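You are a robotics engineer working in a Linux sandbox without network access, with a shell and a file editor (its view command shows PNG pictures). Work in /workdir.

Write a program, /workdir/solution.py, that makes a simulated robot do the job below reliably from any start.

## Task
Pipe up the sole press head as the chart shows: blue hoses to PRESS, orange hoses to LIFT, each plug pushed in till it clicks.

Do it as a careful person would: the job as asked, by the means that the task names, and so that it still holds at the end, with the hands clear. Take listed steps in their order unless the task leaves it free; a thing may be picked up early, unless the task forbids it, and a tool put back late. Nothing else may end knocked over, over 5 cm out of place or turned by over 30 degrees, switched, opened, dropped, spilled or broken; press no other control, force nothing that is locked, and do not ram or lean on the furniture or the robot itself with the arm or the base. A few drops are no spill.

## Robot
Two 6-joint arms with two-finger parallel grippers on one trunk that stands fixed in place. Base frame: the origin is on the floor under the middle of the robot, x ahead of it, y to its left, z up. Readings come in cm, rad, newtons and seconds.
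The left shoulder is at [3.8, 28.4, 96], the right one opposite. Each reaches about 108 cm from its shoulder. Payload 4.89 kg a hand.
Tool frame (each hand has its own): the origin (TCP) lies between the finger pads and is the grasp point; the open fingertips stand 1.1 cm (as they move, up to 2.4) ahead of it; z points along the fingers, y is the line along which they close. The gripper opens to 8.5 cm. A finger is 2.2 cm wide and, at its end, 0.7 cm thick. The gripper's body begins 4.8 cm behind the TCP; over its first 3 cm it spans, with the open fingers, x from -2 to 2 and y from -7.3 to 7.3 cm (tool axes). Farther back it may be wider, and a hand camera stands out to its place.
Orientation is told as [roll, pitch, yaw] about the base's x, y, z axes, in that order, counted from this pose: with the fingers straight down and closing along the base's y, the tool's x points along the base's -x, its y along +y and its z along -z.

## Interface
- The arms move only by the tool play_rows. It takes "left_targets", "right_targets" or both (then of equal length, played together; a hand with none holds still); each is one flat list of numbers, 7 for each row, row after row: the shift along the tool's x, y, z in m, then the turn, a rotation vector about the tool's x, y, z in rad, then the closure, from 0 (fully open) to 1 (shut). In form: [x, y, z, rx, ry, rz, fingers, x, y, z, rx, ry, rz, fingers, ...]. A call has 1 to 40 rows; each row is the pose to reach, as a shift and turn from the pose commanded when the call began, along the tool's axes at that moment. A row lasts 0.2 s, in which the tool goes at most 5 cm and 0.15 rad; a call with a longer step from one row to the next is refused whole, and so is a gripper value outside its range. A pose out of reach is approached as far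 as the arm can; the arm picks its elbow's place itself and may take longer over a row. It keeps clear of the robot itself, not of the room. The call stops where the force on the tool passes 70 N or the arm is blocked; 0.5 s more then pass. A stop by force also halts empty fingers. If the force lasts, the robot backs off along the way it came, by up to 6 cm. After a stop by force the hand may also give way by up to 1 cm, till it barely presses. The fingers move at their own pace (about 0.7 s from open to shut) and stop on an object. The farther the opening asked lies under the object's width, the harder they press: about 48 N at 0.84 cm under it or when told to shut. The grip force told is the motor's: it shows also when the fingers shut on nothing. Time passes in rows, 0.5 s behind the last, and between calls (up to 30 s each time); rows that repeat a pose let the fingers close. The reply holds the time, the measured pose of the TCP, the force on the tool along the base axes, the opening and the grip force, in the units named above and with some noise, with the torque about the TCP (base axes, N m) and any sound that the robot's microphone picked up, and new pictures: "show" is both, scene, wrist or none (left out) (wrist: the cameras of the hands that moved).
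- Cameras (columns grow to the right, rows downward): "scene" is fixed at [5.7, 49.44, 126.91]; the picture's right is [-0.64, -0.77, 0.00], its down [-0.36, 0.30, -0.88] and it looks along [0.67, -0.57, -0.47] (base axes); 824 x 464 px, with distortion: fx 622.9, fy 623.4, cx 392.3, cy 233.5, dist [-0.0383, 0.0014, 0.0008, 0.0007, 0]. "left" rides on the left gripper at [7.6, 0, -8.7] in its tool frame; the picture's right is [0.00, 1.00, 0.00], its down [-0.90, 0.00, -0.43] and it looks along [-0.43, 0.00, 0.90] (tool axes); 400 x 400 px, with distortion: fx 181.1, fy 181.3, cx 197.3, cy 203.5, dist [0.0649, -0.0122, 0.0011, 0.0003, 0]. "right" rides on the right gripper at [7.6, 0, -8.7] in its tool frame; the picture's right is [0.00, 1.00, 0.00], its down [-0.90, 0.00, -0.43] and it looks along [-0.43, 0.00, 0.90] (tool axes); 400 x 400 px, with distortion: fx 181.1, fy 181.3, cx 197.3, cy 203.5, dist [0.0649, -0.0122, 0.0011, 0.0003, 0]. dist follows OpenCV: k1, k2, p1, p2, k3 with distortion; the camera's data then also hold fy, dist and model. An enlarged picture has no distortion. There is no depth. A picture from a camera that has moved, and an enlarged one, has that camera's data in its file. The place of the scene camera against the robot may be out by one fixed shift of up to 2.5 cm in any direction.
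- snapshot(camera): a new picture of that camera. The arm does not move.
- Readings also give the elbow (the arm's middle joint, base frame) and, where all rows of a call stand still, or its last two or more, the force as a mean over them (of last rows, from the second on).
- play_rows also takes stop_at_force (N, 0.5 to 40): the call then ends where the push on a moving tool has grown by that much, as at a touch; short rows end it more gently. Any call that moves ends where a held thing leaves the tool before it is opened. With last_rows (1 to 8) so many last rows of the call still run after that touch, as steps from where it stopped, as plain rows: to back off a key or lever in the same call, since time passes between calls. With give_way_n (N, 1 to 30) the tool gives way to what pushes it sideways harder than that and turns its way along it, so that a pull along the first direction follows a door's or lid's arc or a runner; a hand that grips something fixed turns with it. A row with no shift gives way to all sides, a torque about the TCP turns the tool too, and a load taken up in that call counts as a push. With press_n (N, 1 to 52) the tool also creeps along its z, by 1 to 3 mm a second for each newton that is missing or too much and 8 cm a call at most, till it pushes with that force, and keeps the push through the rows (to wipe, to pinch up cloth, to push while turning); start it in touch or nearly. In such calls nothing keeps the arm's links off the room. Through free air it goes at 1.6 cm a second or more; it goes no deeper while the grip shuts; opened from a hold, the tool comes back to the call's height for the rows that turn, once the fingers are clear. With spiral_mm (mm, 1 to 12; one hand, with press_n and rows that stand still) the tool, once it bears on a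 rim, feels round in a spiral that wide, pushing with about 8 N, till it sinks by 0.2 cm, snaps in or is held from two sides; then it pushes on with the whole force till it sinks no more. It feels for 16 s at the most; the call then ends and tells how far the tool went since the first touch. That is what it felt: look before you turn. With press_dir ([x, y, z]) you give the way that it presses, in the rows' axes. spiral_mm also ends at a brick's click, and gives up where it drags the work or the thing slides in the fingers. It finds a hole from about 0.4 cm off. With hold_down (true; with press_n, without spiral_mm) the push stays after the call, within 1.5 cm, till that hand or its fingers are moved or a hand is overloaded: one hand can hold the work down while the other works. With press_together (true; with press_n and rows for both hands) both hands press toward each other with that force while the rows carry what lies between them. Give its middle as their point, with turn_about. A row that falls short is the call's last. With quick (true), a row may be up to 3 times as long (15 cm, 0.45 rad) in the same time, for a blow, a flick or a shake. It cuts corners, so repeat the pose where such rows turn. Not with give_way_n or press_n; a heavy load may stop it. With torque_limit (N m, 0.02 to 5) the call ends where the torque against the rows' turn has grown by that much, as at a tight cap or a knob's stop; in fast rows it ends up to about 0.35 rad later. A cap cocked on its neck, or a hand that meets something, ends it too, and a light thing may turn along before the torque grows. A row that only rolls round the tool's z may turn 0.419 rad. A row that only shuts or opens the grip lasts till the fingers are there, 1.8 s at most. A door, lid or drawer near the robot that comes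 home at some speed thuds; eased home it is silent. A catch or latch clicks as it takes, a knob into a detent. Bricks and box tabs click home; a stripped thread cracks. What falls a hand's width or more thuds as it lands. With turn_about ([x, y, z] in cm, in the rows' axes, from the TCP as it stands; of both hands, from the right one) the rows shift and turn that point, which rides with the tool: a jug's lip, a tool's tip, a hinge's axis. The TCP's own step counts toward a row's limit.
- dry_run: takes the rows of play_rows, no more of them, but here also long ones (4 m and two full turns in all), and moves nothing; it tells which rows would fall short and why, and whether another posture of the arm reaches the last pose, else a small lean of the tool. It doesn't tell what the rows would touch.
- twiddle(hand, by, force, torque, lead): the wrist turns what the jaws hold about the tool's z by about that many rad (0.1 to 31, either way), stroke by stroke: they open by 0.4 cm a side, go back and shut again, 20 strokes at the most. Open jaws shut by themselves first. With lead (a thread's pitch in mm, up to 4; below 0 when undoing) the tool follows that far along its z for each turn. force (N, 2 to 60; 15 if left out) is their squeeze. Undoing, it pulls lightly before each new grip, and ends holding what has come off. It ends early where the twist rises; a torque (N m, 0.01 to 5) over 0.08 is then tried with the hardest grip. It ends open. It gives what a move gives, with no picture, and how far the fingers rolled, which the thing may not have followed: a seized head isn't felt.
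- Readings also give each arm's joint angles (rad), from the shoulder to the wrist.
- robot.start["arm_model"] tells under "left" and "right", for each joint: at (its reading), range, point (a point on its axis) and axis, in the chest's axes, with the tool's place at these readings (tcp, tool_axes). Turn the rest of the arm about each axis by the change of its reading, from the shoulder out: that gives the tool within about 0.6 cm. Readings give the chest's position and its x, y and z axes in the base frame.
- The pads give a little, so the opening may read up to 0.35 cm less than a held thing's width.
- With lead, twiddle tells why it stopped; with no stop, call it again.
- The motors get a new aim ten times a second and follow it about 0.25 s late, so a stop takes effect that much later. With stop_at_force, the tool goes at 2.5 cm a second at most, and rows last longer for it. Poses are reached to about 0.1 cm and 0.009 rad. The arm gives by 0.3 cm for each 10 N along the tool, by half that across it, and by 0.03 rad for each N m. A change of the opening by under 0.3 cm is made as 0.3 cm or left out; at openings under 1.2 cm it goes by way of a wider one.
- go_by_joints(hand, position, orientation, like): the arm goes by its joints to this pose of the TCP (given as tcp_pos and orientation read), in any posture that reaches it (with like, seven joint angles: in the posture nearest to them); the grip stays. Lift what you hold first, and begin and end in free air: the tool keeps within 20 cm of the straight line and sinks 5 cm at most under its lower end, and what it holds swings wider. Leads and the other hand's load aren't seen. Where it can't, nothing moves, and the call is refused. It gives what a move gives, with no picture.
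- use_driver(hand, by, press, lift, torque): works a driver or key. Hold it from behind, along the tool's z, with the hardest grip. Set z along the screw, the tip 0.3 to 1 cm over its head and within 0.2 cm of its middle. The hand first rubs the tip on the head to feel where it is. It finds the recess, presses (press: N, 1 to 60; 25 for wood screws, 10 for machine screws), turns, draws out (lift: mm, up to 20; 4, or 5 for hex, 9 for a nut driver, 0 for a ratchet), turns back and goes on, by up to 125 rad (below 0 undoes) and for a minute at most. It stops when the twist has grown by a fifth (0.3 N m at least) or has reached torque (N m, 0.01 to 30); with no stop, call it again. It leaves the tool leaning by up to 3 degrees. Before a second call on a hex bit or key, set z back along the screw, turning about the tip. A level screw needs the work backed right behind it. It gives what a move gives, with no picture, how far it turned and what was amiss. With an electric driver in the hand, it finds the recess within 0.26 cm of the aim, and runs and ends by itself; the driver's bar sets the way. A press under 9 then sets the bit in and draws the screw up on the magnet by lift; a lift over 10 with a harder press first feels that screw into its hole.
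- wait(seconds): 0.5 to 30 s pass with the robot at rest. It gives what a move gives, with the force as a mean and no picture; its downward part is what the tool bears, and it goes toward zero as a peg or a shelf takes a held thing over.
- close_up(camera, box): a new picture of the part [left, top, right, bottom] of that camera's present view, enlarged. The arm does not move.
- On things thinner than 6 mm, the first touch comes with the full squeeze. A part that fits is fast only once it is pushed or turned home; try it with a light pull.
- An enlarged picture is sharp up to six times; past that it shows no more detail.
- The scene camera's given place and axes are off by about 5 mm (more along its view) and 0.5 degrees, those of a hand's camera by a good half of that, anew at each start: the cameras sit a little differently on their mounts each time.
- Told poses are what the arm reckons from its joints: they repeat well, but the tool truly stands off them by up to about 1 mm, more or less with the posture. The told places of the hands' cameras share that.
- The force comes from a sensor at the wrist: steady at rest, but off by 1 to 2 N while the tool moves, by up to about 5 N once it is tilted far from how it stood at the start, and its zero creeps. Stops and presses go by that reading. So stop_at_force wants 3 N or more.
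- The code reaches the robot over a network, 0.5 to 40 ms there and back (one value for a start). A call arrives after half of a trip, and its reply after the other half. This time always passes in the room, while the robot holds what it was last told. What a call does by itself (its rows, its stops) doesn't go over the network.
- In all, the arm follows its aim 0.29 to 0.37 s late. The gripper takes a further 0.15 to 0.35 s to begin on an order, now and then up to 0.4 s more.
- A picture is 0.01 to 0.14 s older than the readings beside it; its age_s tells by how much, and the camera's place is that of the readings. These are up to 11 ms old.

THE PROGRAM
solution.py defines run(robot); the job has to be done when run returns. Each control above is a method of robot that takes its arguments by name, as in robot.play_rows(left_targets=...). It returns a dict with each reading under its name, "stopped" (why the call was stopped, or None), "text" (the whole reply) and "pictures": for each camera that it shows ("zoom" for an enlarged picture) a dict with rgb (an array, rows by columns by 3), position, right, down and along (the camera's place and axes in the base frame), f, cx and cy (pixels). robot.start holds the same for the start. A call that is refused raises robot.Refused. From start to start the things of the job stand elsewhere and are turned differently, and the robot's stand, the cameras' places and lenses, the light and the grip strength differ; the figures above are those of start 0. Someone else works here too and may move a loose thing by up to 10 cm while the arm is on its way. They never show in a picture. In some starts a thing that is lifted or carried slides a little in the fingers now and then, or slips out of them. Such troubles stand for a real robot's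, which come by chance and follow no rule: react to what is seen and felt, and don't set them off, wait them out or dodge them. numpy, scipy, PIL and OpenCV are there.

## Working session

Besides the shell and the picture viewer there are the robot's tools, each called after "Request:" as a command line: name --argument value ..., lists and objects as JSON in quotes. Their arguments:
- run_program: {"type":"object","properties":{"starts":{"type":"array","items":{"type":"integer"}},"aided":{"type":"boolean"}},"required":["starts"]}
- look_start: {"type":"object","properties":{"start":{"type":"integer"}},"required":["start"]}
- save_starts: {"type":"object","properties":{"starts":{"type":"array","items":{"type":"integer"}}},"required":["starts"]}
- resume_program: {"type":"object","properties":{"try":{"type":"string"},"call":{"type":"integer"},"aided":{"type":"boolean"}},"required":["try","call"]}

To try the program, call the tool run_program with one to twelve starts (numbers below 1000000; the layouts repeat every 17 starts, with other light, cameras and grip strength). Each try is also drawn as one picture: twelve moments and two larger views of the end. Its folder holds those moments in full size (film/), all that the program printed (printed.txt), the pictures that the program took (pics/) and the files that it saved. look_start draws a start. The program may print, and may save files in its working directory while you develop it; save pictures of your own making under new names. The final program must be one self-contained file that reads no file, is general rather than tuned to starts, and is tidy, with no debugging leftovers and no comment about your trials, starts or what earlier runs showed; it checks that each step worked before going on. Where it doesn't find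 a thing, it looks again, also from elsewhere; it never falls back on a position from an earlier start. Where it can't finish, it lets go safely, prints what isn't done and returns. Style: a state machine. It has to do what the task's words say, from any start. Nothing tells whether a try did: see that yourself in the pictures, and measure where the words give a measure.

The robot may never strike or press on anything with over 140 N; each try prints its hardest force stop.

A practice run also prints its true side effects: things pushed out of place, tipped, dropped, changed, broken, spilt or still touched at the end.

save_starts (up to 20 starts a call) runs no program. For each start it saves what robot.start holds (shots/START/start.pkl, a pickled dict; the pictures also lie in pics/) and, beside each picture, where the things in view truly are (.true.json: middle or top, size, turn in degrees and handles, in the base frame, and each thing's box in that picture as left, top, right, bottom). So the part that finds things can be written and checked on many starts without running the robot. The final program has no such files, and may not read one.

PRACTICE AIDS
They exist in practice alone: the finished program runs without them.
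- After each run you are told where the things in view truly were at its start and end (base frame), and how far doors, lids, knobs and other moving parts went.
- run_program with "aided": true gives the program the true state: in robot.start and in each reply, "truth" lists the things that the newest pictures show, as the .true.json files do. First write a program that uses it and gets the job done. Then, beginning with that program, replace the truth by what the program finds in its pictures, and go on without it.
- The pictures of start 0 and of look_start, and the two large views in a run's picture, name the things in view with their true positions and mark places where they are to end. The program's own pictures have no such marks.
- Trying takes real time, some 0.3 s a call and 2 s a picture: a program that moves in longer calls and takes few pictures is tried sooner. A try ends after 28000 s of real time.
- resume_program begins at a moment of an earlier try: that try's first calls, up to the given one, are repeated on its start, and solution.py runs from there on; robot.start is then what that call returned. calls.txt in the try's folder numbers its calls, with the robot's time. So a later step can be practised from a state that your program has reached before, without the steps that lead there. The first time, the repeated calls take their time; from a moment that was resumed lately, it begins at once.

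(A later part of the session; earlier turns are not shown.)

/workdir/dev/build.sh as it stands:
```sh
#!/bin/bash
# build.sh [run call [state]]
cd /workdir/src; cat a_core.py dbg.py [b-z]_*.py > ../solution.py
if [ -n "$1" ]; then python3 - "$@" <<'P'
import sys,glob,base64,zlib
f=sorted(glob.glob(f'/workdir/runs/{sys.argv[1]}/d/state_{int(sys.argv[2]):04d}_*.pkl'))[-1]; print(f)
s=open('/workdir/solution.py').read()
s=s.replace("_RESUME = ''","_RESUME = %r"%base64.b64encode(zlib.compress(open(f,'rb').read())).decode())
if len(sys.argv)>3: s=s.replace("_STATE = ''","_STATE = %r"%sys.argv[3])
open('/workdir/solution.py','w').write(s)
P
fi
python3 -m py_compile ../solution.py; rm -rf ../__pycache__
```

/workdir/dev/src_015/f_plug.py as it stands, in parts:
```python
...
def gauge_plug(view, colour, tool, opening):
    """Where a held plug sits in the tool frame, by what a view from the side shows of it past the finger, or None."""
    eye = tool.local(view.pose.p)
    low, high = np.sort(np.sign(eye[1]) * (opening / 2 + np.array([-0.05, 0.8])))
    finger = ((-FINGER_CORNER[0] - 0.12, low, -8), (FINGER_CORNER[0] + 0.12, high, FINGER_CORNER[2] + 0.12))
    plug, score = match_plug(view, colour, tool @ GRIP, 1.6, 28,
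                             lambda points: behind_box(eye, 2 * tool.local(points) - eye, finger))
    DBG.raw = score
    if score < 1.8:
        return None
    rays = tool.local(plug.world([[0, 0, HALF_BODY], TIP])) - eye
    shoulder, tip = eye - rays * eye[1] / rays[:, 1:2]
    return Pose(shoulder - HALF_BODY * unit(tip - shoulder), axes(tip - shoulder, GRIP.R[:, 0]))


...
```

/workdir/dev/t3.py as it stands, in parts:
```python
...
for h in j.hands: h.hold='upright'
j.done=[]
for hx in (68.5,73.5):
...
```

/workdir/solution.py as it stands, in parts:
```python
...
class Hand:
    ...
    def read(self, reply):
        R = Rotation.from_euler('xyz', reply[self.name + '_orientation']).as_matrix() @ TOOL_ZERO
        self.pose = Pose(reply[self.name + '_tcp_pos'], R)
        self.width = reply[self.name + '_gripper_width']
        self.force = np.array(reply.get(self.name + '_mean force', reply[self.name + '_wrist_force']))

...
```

```bash
cd /workdir; sed -i 's/if score < 1.8:/if score < 1.55:/' src/f_plug.py; cat > dev/check.py <<'P'
import builtins,symtable
src=open('/workdir/solution.py').read()
g={}; exec(compile(src,'s','exec'),g)
def walk(tab):
    for s in tab.get_symbols():
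        if tab.get_name()!='top' and s.is_global() and s.is_referenced() and s.get_name() not in g and not hasattr(builtins,s.get_name()): print('undefined',tab.get_name(),s.get_name())
    for c in tab.get_children(): walk(c)
walk(symtable.symtable(src,'s','exec'))
import re
for n in set(re.findall(r'self\.(\w+)',src)):
    if not re.search(r'def %s\(|self\.%s\b[^=\n(]*=|%s = '%(n,n,n),src): print('attr?',n)
P
dev/build.sh; python3 dev/check.py; cd dev; sed -i "s/^j.done=\[\]/j.done=[(5,('B','LIFT'))]/" t3.py; python3 t3.py | head -5
```

```text
grip 68.5 -5 -6 right left -3 15.000000000000018
grip 68.5 5 6 left right -3 15.000000000000018
seat 73.5 -5 -6 (5, ('B', 'LIFT')) left 10 0.2872856697906627
bbbooo [(2, 0, 'r'), (1, 0, 'l'), (4, 0, 'r'), (5, 0, 'l'), (3, 0, 'l'), (6, 0, 'r')]
obbboo [(5, 1, 'l'), (2, 0, 'l'), (1, 0, 'l'), (4, 0, 'r'), (3, 0, 'l'), (6, 0, 'r')]
```

Request:
run_program --starts '[1,3,4,6,7,8,9,10,11,12,13,14]' --aided true

```text
start 1: the program ran to its end; ended at 1202 s after 650 calls; force stops 0; side effects: none; picture: runs/016_start1/film.png
truly, at the start (base frame, cm): blue air hose middle [72.5, 34.6, 74.4]; blue hose plug middle [65.5, 26.5, 74.7], turned -144.0 degrees; blue hose plug middle [70.0, 24.1, 74.7], turned -71.0 degrees; blue air hose middle [78.2, -32.9, 74.4]; blue hose plug middle [76.3, -22.5, 74.7], turned -124.0 degrees; blue hose plug middle [81.2, -22.7, 74.7], turned -47.0 degrees; orange air hose middle [81.2, 37.5, 74.4]; orange hose plug middle [75.3, 28.6, 74.7], turned -58.0 degrees; orange hose plug middle [79.9, 26.8, 74.7], turned -111.0 degrees; blue air hose middle [84.7, 30.6, 74.4]; blue hose plug middle [81.0, 20.1, 74.7], turned 20.0 degrees; blue hose plug middle [85.9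, 21.2, 74.7], turned -149.0 degrees; orange air hose middle [67.1, -30.7, 74.4]; orange hose plug middle [65.8, -20.2, 74.7], turned -53.0 degrees; orange hose plug middle [70.8, -20.7, 74.7], turned -79.0 degrees; orange air hose middle [91.9, -34.7, 74.4]
truly, at the end (base frame, cm): blue air hose middle [79.1, 16.1, 78.7]; blue hose plug middle [76.7, 24.5, 74.7], turned 169.0 degrees; blue hose plug middle [74.1, 22.9, 74.7], turned -160.0 degrees; blue air hose middle [72.1, -0.5, 90.0]; blue hose plug middle [68.5, 6.6, 80.7], turned -134.0 degrees; blue hose plug middle [77.5, 0.0, 82.3], turned -95.0 degrees; orange air hose middle [78.0, -5.5, 90.0]; orange hose plug middle [86.0, 0.0, 82.3], turned 46.0 degrees; orange hose plug middle [68.5, -6.6, 80.7], turned -140.0 degrees; blue air hose middle [73.3, 7.1, 89.2]; blue hose plug middle [77.5, 12.0, 82.3], turned -61.0 degrees; blue hose plug middle [68.5, 11.0, 80.7], turned -178.0 degrees; orange air hose middle [76.8, -13.1, 90.7]; orange hose plug middle [68.5, -11.0, 80.7], turned -139.0 degrees; orange hose plug middle [86.0, -12.0, 82.3], turned -115.0 degrees; orange air hose middle [77.7, 5.0, 89.8]
Not done: port 4 to C PRESS.

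start 3: the program ran to its end; ended at 424 s after 287 calls; force stops 0; side effects: none; picture: runs/016_start3/film.png
truly, at the start (base frame, cm): blue air hose middle [76.1, 38.5, 74.6]; blue hose plug middle [70.8, 29.2, 74.7], turned 160.0 degrees; blue hose plug middle [75.5, 27.8, 74.7], turned -110.0 degrees; blue air hose middle [79.8, -35.6, 74.4]; blue hose plug middle [79.3, -25.0, 74.7], turned -132.0 degrees; blue hose plug middle [84.2, -25.9, 74.7], turned -54.0 degrees; orange air hose middle [81.7, 38.5, 74.6]; orange hose plug middle [79.8, 28.0, 74.7], turned -1.0 degrees; orange hose plug middle [84.7, 28.3, 74.7], turned 11.0 degrees; blue air hose middle [101.6, 33.9, 74.4]; blue hose plug middle [98.6, 23.6, 74.7], turned -121.0 degrees; blue hose plug middle [103.6, 23.3, 74.7], turned -46.0 degrees; orange air hose middle [70.9, -32.1, 74.4]; orange hose plug middle [69.8, -21.5, 74.7], turned -55.0 degrees; orange hose plug middle [74.8, -22.2, 74.7], turned -80.0 degrees; orange air hose middle [103.8, -34.0, 74.4]
truly, at the end (base frame, cm): blue air hose middle [76.1, 38.5, 74.6]; blue hose plug middle [70.8, 29.2, 74.7], turned 160.0 degrees; blue hose plug middle [75.5, 27.8, 74.7], turned -110.0 degrees; blue air hose middle [79.2, 5.3, 91.1]; blue hose plug middle [82.5, 0.0, 82.3], turned 133.0 degrees; blue hose plug middle [73.5, 6.6, 80.7], turned -41.0 degrees; orange air hose middle [81.7, 38.5, 74.6]; orange hose plug middle [79.8, 28.0, 74.7], turned -1.0 degrees; orange hose plug middle [84.7, 28.3, 74.7], turned 11.0 degrees; blue air hose middle [78.2, 10.4, 91.5]; blue hose plug middle [82.5, 12.0, 82.3], turned 58.0 degrees; blue hose plug middle [73.5, 11.0, 80.7], turned -140.0 degrees; orange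 air hose middle [70.9, -32.1, 74.4]; orange hose plug middle [69.8, -21.5, 74.7], turned -55.0 degrees; orange hose plug middle [74.8, -22.2, 74.7], turned -80.0 degrees; orange air hose middle [83.1, -6.5, 89.5]
Not done: port 3 to A LIFT.
Not done: port 4 to C PRESS.
Not done: port 6 to C LIFT.

start 4: the program ran to its end; ended at 760 s after 487 calls; force stops 0; side effects: none; picture: runs/016_start4/film.png
truly, at the start (base frame, cm): blue air hose middle [77.0, 39.2, 74.7]; blue hose plug middle [71.0, 30.6, 74.7], turned 156.0 degrees; blue hose plug middle [75.5, 28.3, 74.7], turned -113.0 degrees; blue air hose middle [78.5, -28.5, 74.4]; blue hose plug middle [79.9, -17.9, 74.7], turned -142.0 degrees; blue hose plug middle [84.6, -19.7, 74.7], turned -65.0 degrees; orange air hose middle [81.2, 39.7, 74.4]; orange hose plug middle [81.6, 29.3, 74.7], turned -55.0 degrees; orange hose plug middle [85.4, 29.9, 74.7], turned 7.0 degrees; blue air hose middle [99.6, 39.4, 74.4]; blue hose plug middle [97.7, 28.9, 74.7], turned -115.0 degrees; blue hose plug middle [102.7, 29.2, 74.7], turned -40.0 degrees; orange air hose middle [69.3, -29.8, 74.4]; orange hose plug middle [69.9, -19.2, 74.7], turned -63.0 degrees; orange hose plug middle [74.7, -20.6, 74.7], turned -89.0 degrees; orange air hose middle [97.3, -30.3, 74.4]
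truly, at the end (base frame, cm): blue air hose middle [79.1, 10.8, 90.9]; blue hose plug middle [73.5, 11.6, 80.7], turned 136.0 degrees; blue hose plug middle [82.5, 5.0, 82.3], turned -59.0 degrees; blue air hose middle [76.3, 15.9, 91.5]; blue hose plug middle [82.5, 17.0, 82.3], turned 123.0 degrees; blue hose plug middle [73.5, 16.0, 80.7], turned 172.0 degrees; orange air hose middle [83.4, -0.8, 89.7]; orange hose plug middle [91.0, 5.0, 82.3], turned 45.0 degrees; orange hose plug middle [73.5, -1.6, 80.7], turned -138.0 degrees; blue air hose middle [78.7, -0.7, 91.3]; blue hose plug middle [73.5, 2.8, 80.7], turned 137.0 degrees; blue hose plug middle [82.5, -7.0, 82.3], turned -62.0 degrees; orange air hose middle [69.3, -29.8, 74.4]; orange hose plug middle [69.9, -19.2, 74.7], turned -63.0 degrees; orange hose plug middle [74.7, -20.6, 74.7], turned -89.0 degrees; orange air hose middle [83.5, 9.3, 89.4]
Not done: port 6 to C LIFT.

start 6: the program ran to its end; ended at 833 s after 507 calls; force stops 0; side effects: none; picture: runs/016_start6/film.png
truly, at the start (base frame, cm): blue air hose middle [76.7, 27.2, 74.4]; blue hose plug middle [69.2, 19.5, 74.7], turned -125.0 degrees; blue hose plug middle [73.5, 16.9, 74.7], turned 25.0 degrees; blue air hose middle [81.9, -38.1, 74.6]; blue hose plug middle [79.6, -27.6, 74.7], turned 146.0 degrees; blue hose plug middle [84.6, -27.9, 74.7], turned 167.0 degrees; orange air hose middle [77.8, 28.9, 74.9]; orange hose plug middle [79.0, 18.2, 74.7], turned -70.0 degrees; orange hose plug middle [83.7, 20.0, 74.7], turned -71.0 degrees; blue air hose middle [91.7, 30.5, 74.4]; blue hose plug middle [94.8, 20.3, 74.7], turned -89.0 degrees; blue hose plug middle [99.1, 22.8, 74.7],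 turned -14.0 degrees; orange air hose middle [78.5, -45.8, 74.4]; orange hose plug middle [76.5, -35.4, 74.7], turned -54.0 degrees; orange hose plug middle [81.5, -35.6, 74.7], turned -7.0 degrees; orange air hose middle [99.5, -40.6, 74.4]
truly, at the end (base frame, cm): blue air hose middle [78.1, 5.7, 91.6]; blue hose plug middle [82.5, 7.0, 82.3], turned 46.0 degrees; blue hose plug middle [73.5, 6.0, 80.7], turned -139.0 degrees; blue air hose middle [79.4, 0.4, 90.9]; blue hose plug middle [82.5, -5.0, 82.3], turned 138.0 degrees; blue hose plug middle [73.5, 1.6, 80.7], turned -40.0 degrees; orange air hose middle [82.2, -7.8, 90.7]; orange hose plug middle [73.5, -11.6, 80.7], turned -45.0 degrees; orange hose plug middle [91.0, -5.0, 82.3], turned -63.0 degrees; blue air hose middle [79.3, -10.2, 90.9]; blue hose plug middle [73.5, -7.2, 80.7], turned 140.0 degrees; blue hose plug middle [82.5, -17.0, 82.4], turned -60.0 degrees; orange air hose middle [83.8, -1.3, 88.4]; orange hose plug middle [73.5, -2.8, 80.7], turned 59.0 degrees; orange hose plug middle [91.0, 7.0, 82.3], turned -121.0 degrees; orange air hose middle [82.4, -14.6, 90.3]

start 7: the program ran to its end; ended at 1035 s after 614 calls; force stops 5, the hardest at 97 N; side effects: none; picture: runs/016_start7/film.png
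truly, at the start (base frame, cm): blue air hose middle [68.4, 38.8, 74.4]; blue hose plug middle [65.0, 28.7, 74.7], turned -123.0 degrees; blue hose plug middle [70.0, 28.2, 74.7], turned -48.0 degrees; blue air hose middle [73.5, -25.8, 74.4]; blue hose plug middle [74.4, -15.2, 74.7], turned -140.0 degrees; blue hose plug middle [79.1, -16.8, 74.7], turned -62.0 degrees; orange air hose middle [79.3, 36.8, 74.4]; orange hose plug middle [75.3, 26.9, 74.7], turned -53.0 degrees; orange hose plug middle [80.2, 26.1, 74.7], turned -73.0 degrees; blue air hose middle [86.1, 40.9, 74.4]; blue hose plug middle [86.3, 30.2, 74.7], turned -104.0 degrees; blue hose plug middle [91.1, 31.4, 74.7], turned -29.0 degrees; orange air hose middle [64.0, -24.6, 74.4]; orange hose plug middle [65.2, -14.0, 74.7], turned -66.0 degrees; orange hose plug middle [69.9, -15.7, 74.7], turned -91.0 degrees; orange air hose middle [87.7, -25.3, 74.4]
truly, at the end (base frame, cm): blue air hose middle [74.3, 10.7, 91.0]; blue hose plug middle [68.6, 11.6, 80.7], turned 137.0 degrees; blue hose plug middle [77.5, 5.0, 82.3], turned -60.0 degrees; blue air hose middle [71.6, -7.7, 86.1]; blue hose plug middle [68.5, 2.8, 80.7], turned -146.0 degrees; blue hose plug middle [77.5, -7.0, 82.3], turned -148.0 degrees; orange air hose middle [78.9, -2.0, 88.5]; orange hose plug middle [86.0, 5.0, 82.3], turned 57.0 degrees; orange hose plug middle [68.5, -1.6, 80.7], turned -141.0 degrees; blue air hose middle [73.1, 15.1, 91.5]; blue hose plug middle [77.5, 17.0, 82.3], turned 59.0 degrees; blue hose plug middle [68.5, 16.0, 80.7], turned -139.0 degrees; orange air hose middle [76.8, -8.1, 90.7]; orange hose plug middle [68.5, -6.0, 80.7], turned -141.0 degrees; orange hose plug middle [86.0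, -7.0, 82.3], turned -120.0 degrees; orange air hose middle [78.4, 9.6, 89.4]

start 8: the program ran to its end; ended at 831 s after 510 calls; force stops 0; side effects: none; picture: runs/016_start8/film.png
truly, at the start (base frame, cm): blue air hose middle [69.0, 27.3, 74.4]; blue hose plug middle [63.7, 18.0, 74.7], turned -135.0 degrees; blue hose plug middle [68.5, 16.6, 74.7], turned -60.0 degrees; blue air hose middle [74.0, -40.2, 74.4]; blue hose plug middle [73.7, -29.5, 74.7], turned -133.0 degrees; blue hose plug middle [78.5, -30.6, 74.7], turned -55.0 degrees; orange air hose middle [76.8, 25.7, 74.4]; orange hose plug middle [75.2, 15.2, 74.7], turned -39.0 degrees; orange hose plug middle [80.2, 15.6, 74.7], turned -60.0 degrees; blue air hose middle [90.4, 19.6, 74.4]; blue hose plug middle [91.5, 9.0, 74.7], turned -99.0 degrees; blue hose plug middle [96.2, 10.6, 74.7], turned -24.0 degrees; orange air hose middle [63.3, -44.9, 74.4]; orange hose plug middle [65.2, -34.4, 74.7], turned -45.0 degrees; orange hose plug middle [69.8, -36.4, 74.7], turned -97.0 degrees; orange air hose middle [91.9, -42.2, 74.4]
truly, at the end (base frame, cm): blue air hose middle [76.8, -2.8, 87.3]; blue hose plug middle [68.5, -3.4, 80.7], turned 113.0 degrees; blue hose plug middle [77.5, -10.0, 82.3], turned -59.0 degrees; blue air hose middle [73.0, -2.0, 90.6]; blue hose plug middle [68.5, 1.0, 80.7], turned 41.0 degrees; blue hose plug middle [77.5, 2.0, 82.3], turned -120.0 degrees; orange air hose middle [77.9, -15.8, 89.9]; orange hose plug middle [86.0, -10.0, 82.3], turned 35.0 degrees; orange hose plug middle [68.5, -16.6, 80.7], turned -140.0 degrees; blue air hose middle [69.5, -18.5, 90.2]; blue hose plug middle [77.5, -22.0, 82.3], turned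 37.0 degrees; blue hose plug middle [68.5, -12.2, 80.7], turned 21.0 degrees; orange air hose middle [77.6, -19.7, 90.4]; orange hose plug middle [86.0, -22.0, 82.3], turned 120.0 degrees; orange hose plug middle [68.5, -21.0, 80.7], turned -41.0 degrees; orange air hose middle [76.7, -3.3, 90.5]

start 9: the program ran to its end; ended at 1746 s after 975 calls; force stops 1, the hardest at 90 N; side effects: none; picture: runs/016_start9/film.png
truly, at the start (base frame, cm): blue air hose middle [66.4, 32.9, 74.5]; blue hose plug middle [67.6, 22.1, 74.7], turned -170.0 degrees; blue hose plug middle [72.4, 24.2, 74.7], turned -70.0 degrees; blue air hose middle [75.6, -39.9, 74.6]; blue hose plug middle [75.9, -29.2, 74.7], turned -105.0 degrees; blue hose plug middle [80.7, -30.6, 74.7], turned 177.0 degrees; orange air hose middle [72.2, 24.7, 74.4]; orange hose plug middle [68.2, 14.7, 74.7], turned -96.0 degrees; orange hose plug middle [73.1, 14.0, 74.7], turned 75.0 degrees; blue air hose middle [89.0, 25.1, 74.4]; blue hose plug middle [86.0, 14.8, 74.7], turned -122.0 degrees; blue hose plug middle [91.0, 14.5, 74.7], turned -47.0 degrees; orange air hose middle [70.9, -38.1, 74.6]; orange hose plug middle [64.7, -29.8, 74.7], turned -153.0 degrees; orange hose plug middle [68.9, -27.4, 74.7], turned -150.0 degrees; orange air hose middle [97.9, -36.4, 74.4]
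truly, at the end (base frame, cm): blue air hose middle [81.4, 30.5, 75.8]; blue hose plug middle [73.8, 27.1, 74.8], turned 163.0 degrees; blue hose plug middle [75.9, 23.4, 74.7], turned -170.0 degrees; blue air hose middle [75.6, -39.9, 74.6]; blue hose plug middle [75.9, -29.2, 74.7], turned -105.0 degrees; blue hose plug middle [80.7, -30.6, 74.7], turned 177.0 degrees; orange air hose middle [76.8, -7.3, 90.7]; orange hose plug middle [68.5, -11.6, 80.7], turned -43.0 degrees; orange hose plug middle [86.0, -5.0, 82.3], turned -75.0 degrees; blue air hose middle [72.0, -0.7, 91.5]; blue hose plug middle [77.5, -5.0, 82.3], turned 35.0 degrees; blue hose plug middle [68.5, 1.6, 80.7], turned 5.0 degrees; orange air hose middle [70.9, -38.1, 74.6]; orange hose plug middle [64.7, -29.8, 74.7], turned -153.0 degrees; orange hose plug middle [68.9, -27.4, 74.7], turned -150.0 degrees; orange air hose middle [78.3, -0.5, 89.4]
Not done: port 4 to C PRESS.
Not done: port 6 to C LIFT.
Not done: port 1 to A PRESS.

start 10: the program ran to its end; ended at 550 s after 365 calls; force stops 0; side effects: none; picture: runs/016_start10/film.png
truly, at the start (base frame, cm): blue air hose middle [73.1, 32.1, 74.4]; blue hose plug middle [71.0, 21.6, 74.7], turned -116.0 degrees; blue hose plug middle [76.0, 21.8, 74.7], turned -41.0 degrees; blue air hose middle [87.3, -33.7, 74.6]; blue hose plug middle [80.3, -25.7, 74.7], turned 174.0 degrees; blue hose plug middle [84.8, -23.4, 74.7], turned 179.0 degrees; orange air hose middle [84.5, 32.9, 74.4]; orange hose plug middle [81.3, 22.6, 74.7], turned -2.0 degrees; orange hose plug middle [86.0, 22.4, 74.7], turned -56.0 degrees; blue air hose middle [94.9, 36.6, 74.4]; blue hose plug middle [91.5, 26.4, 74.7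], turned 165.0 degrees; blue hose plug middle [97.2, 26.1, 74.7], turned -35.0 degrees; orange air hose middle [77.7, -29.8, 74.4]; orange hose plug middle [71.7, -21.0, 74.7], turned -20.0 degrees; orange hose plug middle [76.3, -19.3, 74.7], turned -54.0 degrees; orange air hose middle [92.2, -34.6, 74.5]
truly, at the end (base frame, cm): blue air hose middle [79.1, 5.8, 91.0]; blue hose plug middle [73.5, 6.6, 80.7], turned 125.0 degrees; blue hose plug middle [82.5, 0.0, 82.3], turned -58.0 degrees; blue air hose middle [87.3, -33.7, 74.6]; blue hose plug middle [80.3, -25.7, 74.7], turned 174.0 degrees; blue hose plug middle [84.8, -23.4, 74.7], turned 179.0 degrees; orange air hose middle [83.6, 4.8, 89.7]; orange hose plug middle [91.0, 12.0, 82.3], turned 56.0 degrees; orange hose plug middle [73.5, 2.2, 80.7], turned -140.0 degrees; blue air hose middle [78.2, 10.1, 91.5]; blue hose plug middle [82.5, 12.0, 82.3], turned 56.0 degrees; blue hose plug middle [73.5, 11.0, 80.7], turned -139.0 degrees; orange air hose middle [83.0, -6.2, 89.6]; orange hose plug middle [73.5, -6.6, 80.7], turned 43.0 degrees; orange hose plug middle [91.0, 0.0, 82.3], turned -121.0 degrees; orange air hose middle [92.2, -34.6, 74.5]
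Not done: port 4 to C PRESS.
Not done: port 6 to C LIFT.

start 11: the program ran to its end; ended at 647 s after 356 calls; force stops 0; side effects: none; picture: runs/016_start11/film.png
truly, at the start (base frame, cm): blue air hose middle [74.8, 20.3, 74.4]; blue hose plug middle [69.8, 10.8, 74.7], turned -131.0 degrees; blue hose plug middle [74.7, 9.6, 74.7], turned -57.0 degrees; blue air hose middle [80.6, -46.4, 74.4]; blue hose plug middle [79.6, -35.7, 74.7], turned -129.0 degrees; blue hose plug middle [84.5, -36.4, 74.7], turned -49.0 degrees; orange air hose middle [82.3, 21.6, 74.6]; orange hose plug middle [80.0, 11.1, 74.7], turned 176.0 degrees; orange hose plug middle [85.0, 11.3, 74.7], turned 154.0 degrees; blue air hose middle [88.4, 19.3, 74.6]; blue hose plug middle [92.3, 9.3, 74.7], turned -23.0 degrees; blue hose plug middle [95.9, 11.9, 74.7], turned 37.0 degrees; orange air hose middle [71.6, -46.3, 74.4]; orange hose plug middle [68.5, -36.1, 74.7], turned -43.0 degrees; orange hose plug middle [73.5, -35.8, 74.7], turned -69.0 degrees; orange air hose middle [88.1, -39.8, 74.4]
truly, at the end (base frame, cm): blue air hose middle [84.6, 9.9, 77.5]; blue hose plug middle [83.2, 19.5, 74.9], turned 151.0 degrees; blue hose plug middle [80.7, 17.8, 74.8], turned 177.0 degrees; blue air hose middle [79.0, -5.1, 91.2]; blue hose plug middle [82.5, -10.0, 82.4], turned 119.0 degrees; blue hose plug middle [73.5, -3.4, 80.7], turned -40.0 degrees; orange air hose middle [82.3, 21.6, 74.7]; orange hose plug middle [80.0, 11.1, 74.7], turned 160.0 degrees; orange hose plug middle [85.0, 11.3, 74.7], turned -175.0 degrees; blue air hose middle [88.4, 19.3, 74.6]; blue hose plug middle [92.3, 9.3, 74.7], turned -55.0 degrees; blue hose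 plug middle [95.9, 11.9, 74.7], turned 32.0 degrees; orange air hose middle [71.6, -46.3, 74.4]; orange hose plug middle [68.6, -36.1, 74.7], turned 44.0 degrees; orange hose plug middle [73.5, -35.8, 74.7], turned -179.0 degrees; orange air hose middle [75.6, -37.7, 75.3]
Not done: port 1 to A PRESS.
Not done: port 3 to A LIFT.
Not done: port 4 to C PRESS.
Not done: port 5 to B LIFT.
Not done: port 6 to C LIFT.

start 12: the program ran to its end; ended at 763 s after 464 calls; force stops 0; side effects: none; picture: runs/016_start12/film.png
truly, at the start (base frame, cm): blue air hose middle [62.1, 30.6, 74.4]; blue hose plug middle [64.7, 20.2, 74.7], turned -63.0 degrees; blue hose plug middle [69.2, 22.6, 74.7], turned -141.0 degrees; blue air hose middle [81.6, -34.1, 74.4]; blue hose plug middle [75.8, -25.2, 74.7], turned -101.0 degrees; blue hose plug middle [80.5, -23.5, 74.7], turned -24.0 degrees; orange air hose middle [73.1, 35.8, 74.4]; orange hose plug middle [73.9, 25.1, 74.7], turned -26.0 degrees; orange hose plug middle [78.7, 26.6, 74.7], turned -47.0 degrees; blue air hose middle [89.5, 32.9, 74.4]; blue hose plug middle [87.7, 22.4, 74.7], turned -115.0 degrees; blue hose plug middle [92.7, 22.7, 74.7], turned -40.0 degrees; orange air hose middle [70.4, -32.7, 74.4]; orange hose plug middle [64.3, -24.0, 74.7], turned -25.0 degrees; orange hose plug middle [68.9, -22.2, 74.7], turned -51.0 degrees; orange air hose middle [94.1, -34.0, 74.4]
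truly, at the end (base frame, cm): blue air hose middle [72.3, -6.3, 91.4]; blue hose plug middle [77.5, -12.0, 82.3], turned 33.0 degrees; blue hose plug middle [68.5, -2.2, 80.7], turned -8.0 degrees; blue air hose middle [73.2, 8.7, 91.0]; blue hose plug middle [68.5, 11.0, 80.7], turned 49.0 degrees; blue hose plug middle [77.5, 12.0, 82.3], turned -121.0 degrees; orange air hose middle [78.0, -5.7, 90.0]; orange hose plug middle [86.0, 0.0, 82.3], turned 57.0 degrees; orange hose plug middle [68.5, -6.6, 80.7], turned -138.0 degrees; blue air hose middle [72.2, 4.5, 91.5]; blue hose plug middle [77.5, 0.0, 82.3], turned 35.0 degrees; blue hose plug middle [68.5, 6.6, 80.7], turned -7.0 degrees; orange air hose middle [78.4, 4.5, 89.4]; orange hose plug middle [68.5, 2.2, 80.7], turned 53.0 degrees; orange hose plug middle [86.0, 12.0, 82.3], turned -121.0 degrees; orange air hose middle [77.6, -9.9, 90.5]

start 13: the program ran to its end; ended at 381 s after 242 calls; force stops 12, the hardest at 95 N; side effects: none; picture: runs/016_start13/film.png
truly, at the start (base frame, cm): blue air hose middle [66.1, 32.4, 74.4]; blue hose plug middle [64.3, 21.9, 74.7], turned -115.0 degrees; blue hose plug middle [69.3, 22.2, 74.7], turned -40.0 degrees; blue air hose middle [75.6, -30.5, 74.4]; blue hose plug middle [73.6, -20.0, 74.7], turned -84.0 degrees; blue hose plug middle [78.7, -20.2, 74.7], turned -88.0 degrees; orange air hose middle [76.3, 37.1, 74.4]; orange hose plug middle [74.5, 26.5, 74.7], turned -35.0 degrees; orange hose plug middle [79.5, 26.9, 74.7], turned -129.0 degrees; blue air hose middle [82.4, 31.1, 74.4]; blue hose plug middle [83.2, 20.1, 74.7], turned 42.0 degrees; blue hose plug middle [87.5, 22.7, 74.7], turned -123.0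 degrees; orange air hose middle [70.6, -40.0, 74.5]; orange hose plug middle [71.8, -28.5, 74.7], turned 51.0 degrees; orange hose plug middle [77.3, -32.5, 74.7], turned -110.0 degrees; orange air hose middle [89.8, -29.8, 74.4]
truly, at the end (base frame, cm): blue air hose middle [74.1, 6.1, 90.8]; blue hose plug middle [68.5, 6.6, 80.7], turned 138.0 degrees; blue hose plug middle [77.5, 0.0, 82.3], turned -59.0 degrees; blue air hose middle [75.6, -30.5, 74.4]; blue hose plug middle [73.6, -20.0, 74.7], turned -84.0 degrees; blue hose plug middle [78.7, -20.2, 74.7], turned -88.0 degrees; orange air hose middle [77.9, 37.0, 74.4]; orange hose plug middle [68.5, 31.8, 74.7], turned -137.0 degrees; orange hose plug middle [73.9, 26.4, 74.7], turned 155.0 degrees; blue air hose middle [78.1, 18.5, 86.7]; blue hose plug middle [73.2, 17.6, 76.0], turned -70.0 degrees; blue hose plug middle [77.5, 12.0, 82.6], turned -76.0 degrees; orange air hose middle [70.6, -40.0, 74.5]; orange hose plug middle [71.8, -28.5, 74.7], turned 51.0 degrees; orange hose plug middle [77.3, -32.5, 74.7], turned -110.0 degrees; orange air hose middle [89.8, -29.8, 74.4]
Not done: port 3 to A LIFT.
Not done: port 4 to C PRESS.
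Not done: port 5 to B LIFT.
Not done: port 6 to C LIFT.

start 14: the program ran to its end; ended at 757 s after 476 calls; force stops 2, the hardest at 95 N; side effects: none; picture: runs/016_start14/film.png
truly, at the start (base frame, cm): blue air hose middle [74.2, 29.6, 74.4]; blue hose plug middle [70.7, 19.4, 74.7], turned -130.0 degrees; blue hose plug middle [75.7, 19.0, 74.7], turned 123.0 degrees; blue air hose middle [87.6, -33.0, 74.4]; blue hose plug middle [80.2, -25.4, 74.7], turned -90.0 degrees; blue hose plug middle [84.5, -22.8, 74.7], turned -13.0 degrees; orange air hose middle [83.3, 30.5, 74.4]; orange hose plug middle [79.6, 20.5, 74.7], turned -51.0 degrees; orange hose plug middle [84.5, 19.9, 74.7], turned -72.0 degrees; blue air hose middle [96.0, 35.0, 74.4]; blue hose plug middle [96.3, 24.3, 74.7], turned -103.0 degrees; blue hose plug middle [101.1, 25.6, 74.7], turned -28.0 degrees; orange air hose middle [67.9, -37.0, 74.4]; orange hose plug middle [68.9, -26.4, 74.7], turned -41.0 degrees; orange hose plug middle [73.6, -28.0, 74.7], turned -93.0 degrees; orange air hose middle [99.6, -30.9, 74.4]
truly, at the end (base frame, cm): blue air hose middle [81.4, 7.9, 87.6]; blue hose plug middle [73.5, 6.6, 80.7], turned 127.0 degrees; blue hose plug middle [82.5, -0.1, 82.4], turned -66.0 degrees; blue air hose middle [77.9, 8.7, 91.0]; blue hose plug middle [73.5, 11.0, 80.7], turned 42.0 degrees; blue hose plug middle [82.5, 12.0, 82.3], turned -120.0 degrees; orange air hose middle [83.5, -5.9, 89.6]; orange hose plug middle [91.0, 0.0, 82.3], turned 58.0 degrees; orange hose plug middle [73.5, -6.6, 80.7], turned -141.0 degrees; blue air hose middle [78.7, -5.7, 91.2]; blue hose plug middle [73.6, -2.2, 80.7], turned 140.0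 degrees; blue hose plug middle [82.5, -12.0, 82.3], turned -60.0 degrees; orange air hose middle [67.9, -37.0, 74.4]; orange hose plug middle [68.9, -26.4, 74.7], turned -41.0 degrees; orange hose plug middle [73.6, -28.0, 74.7], turned -93.0 degrees; orange air hose middle [83.3, 4.6, 89.5]
Not done: port 6 to C LIFT.
```

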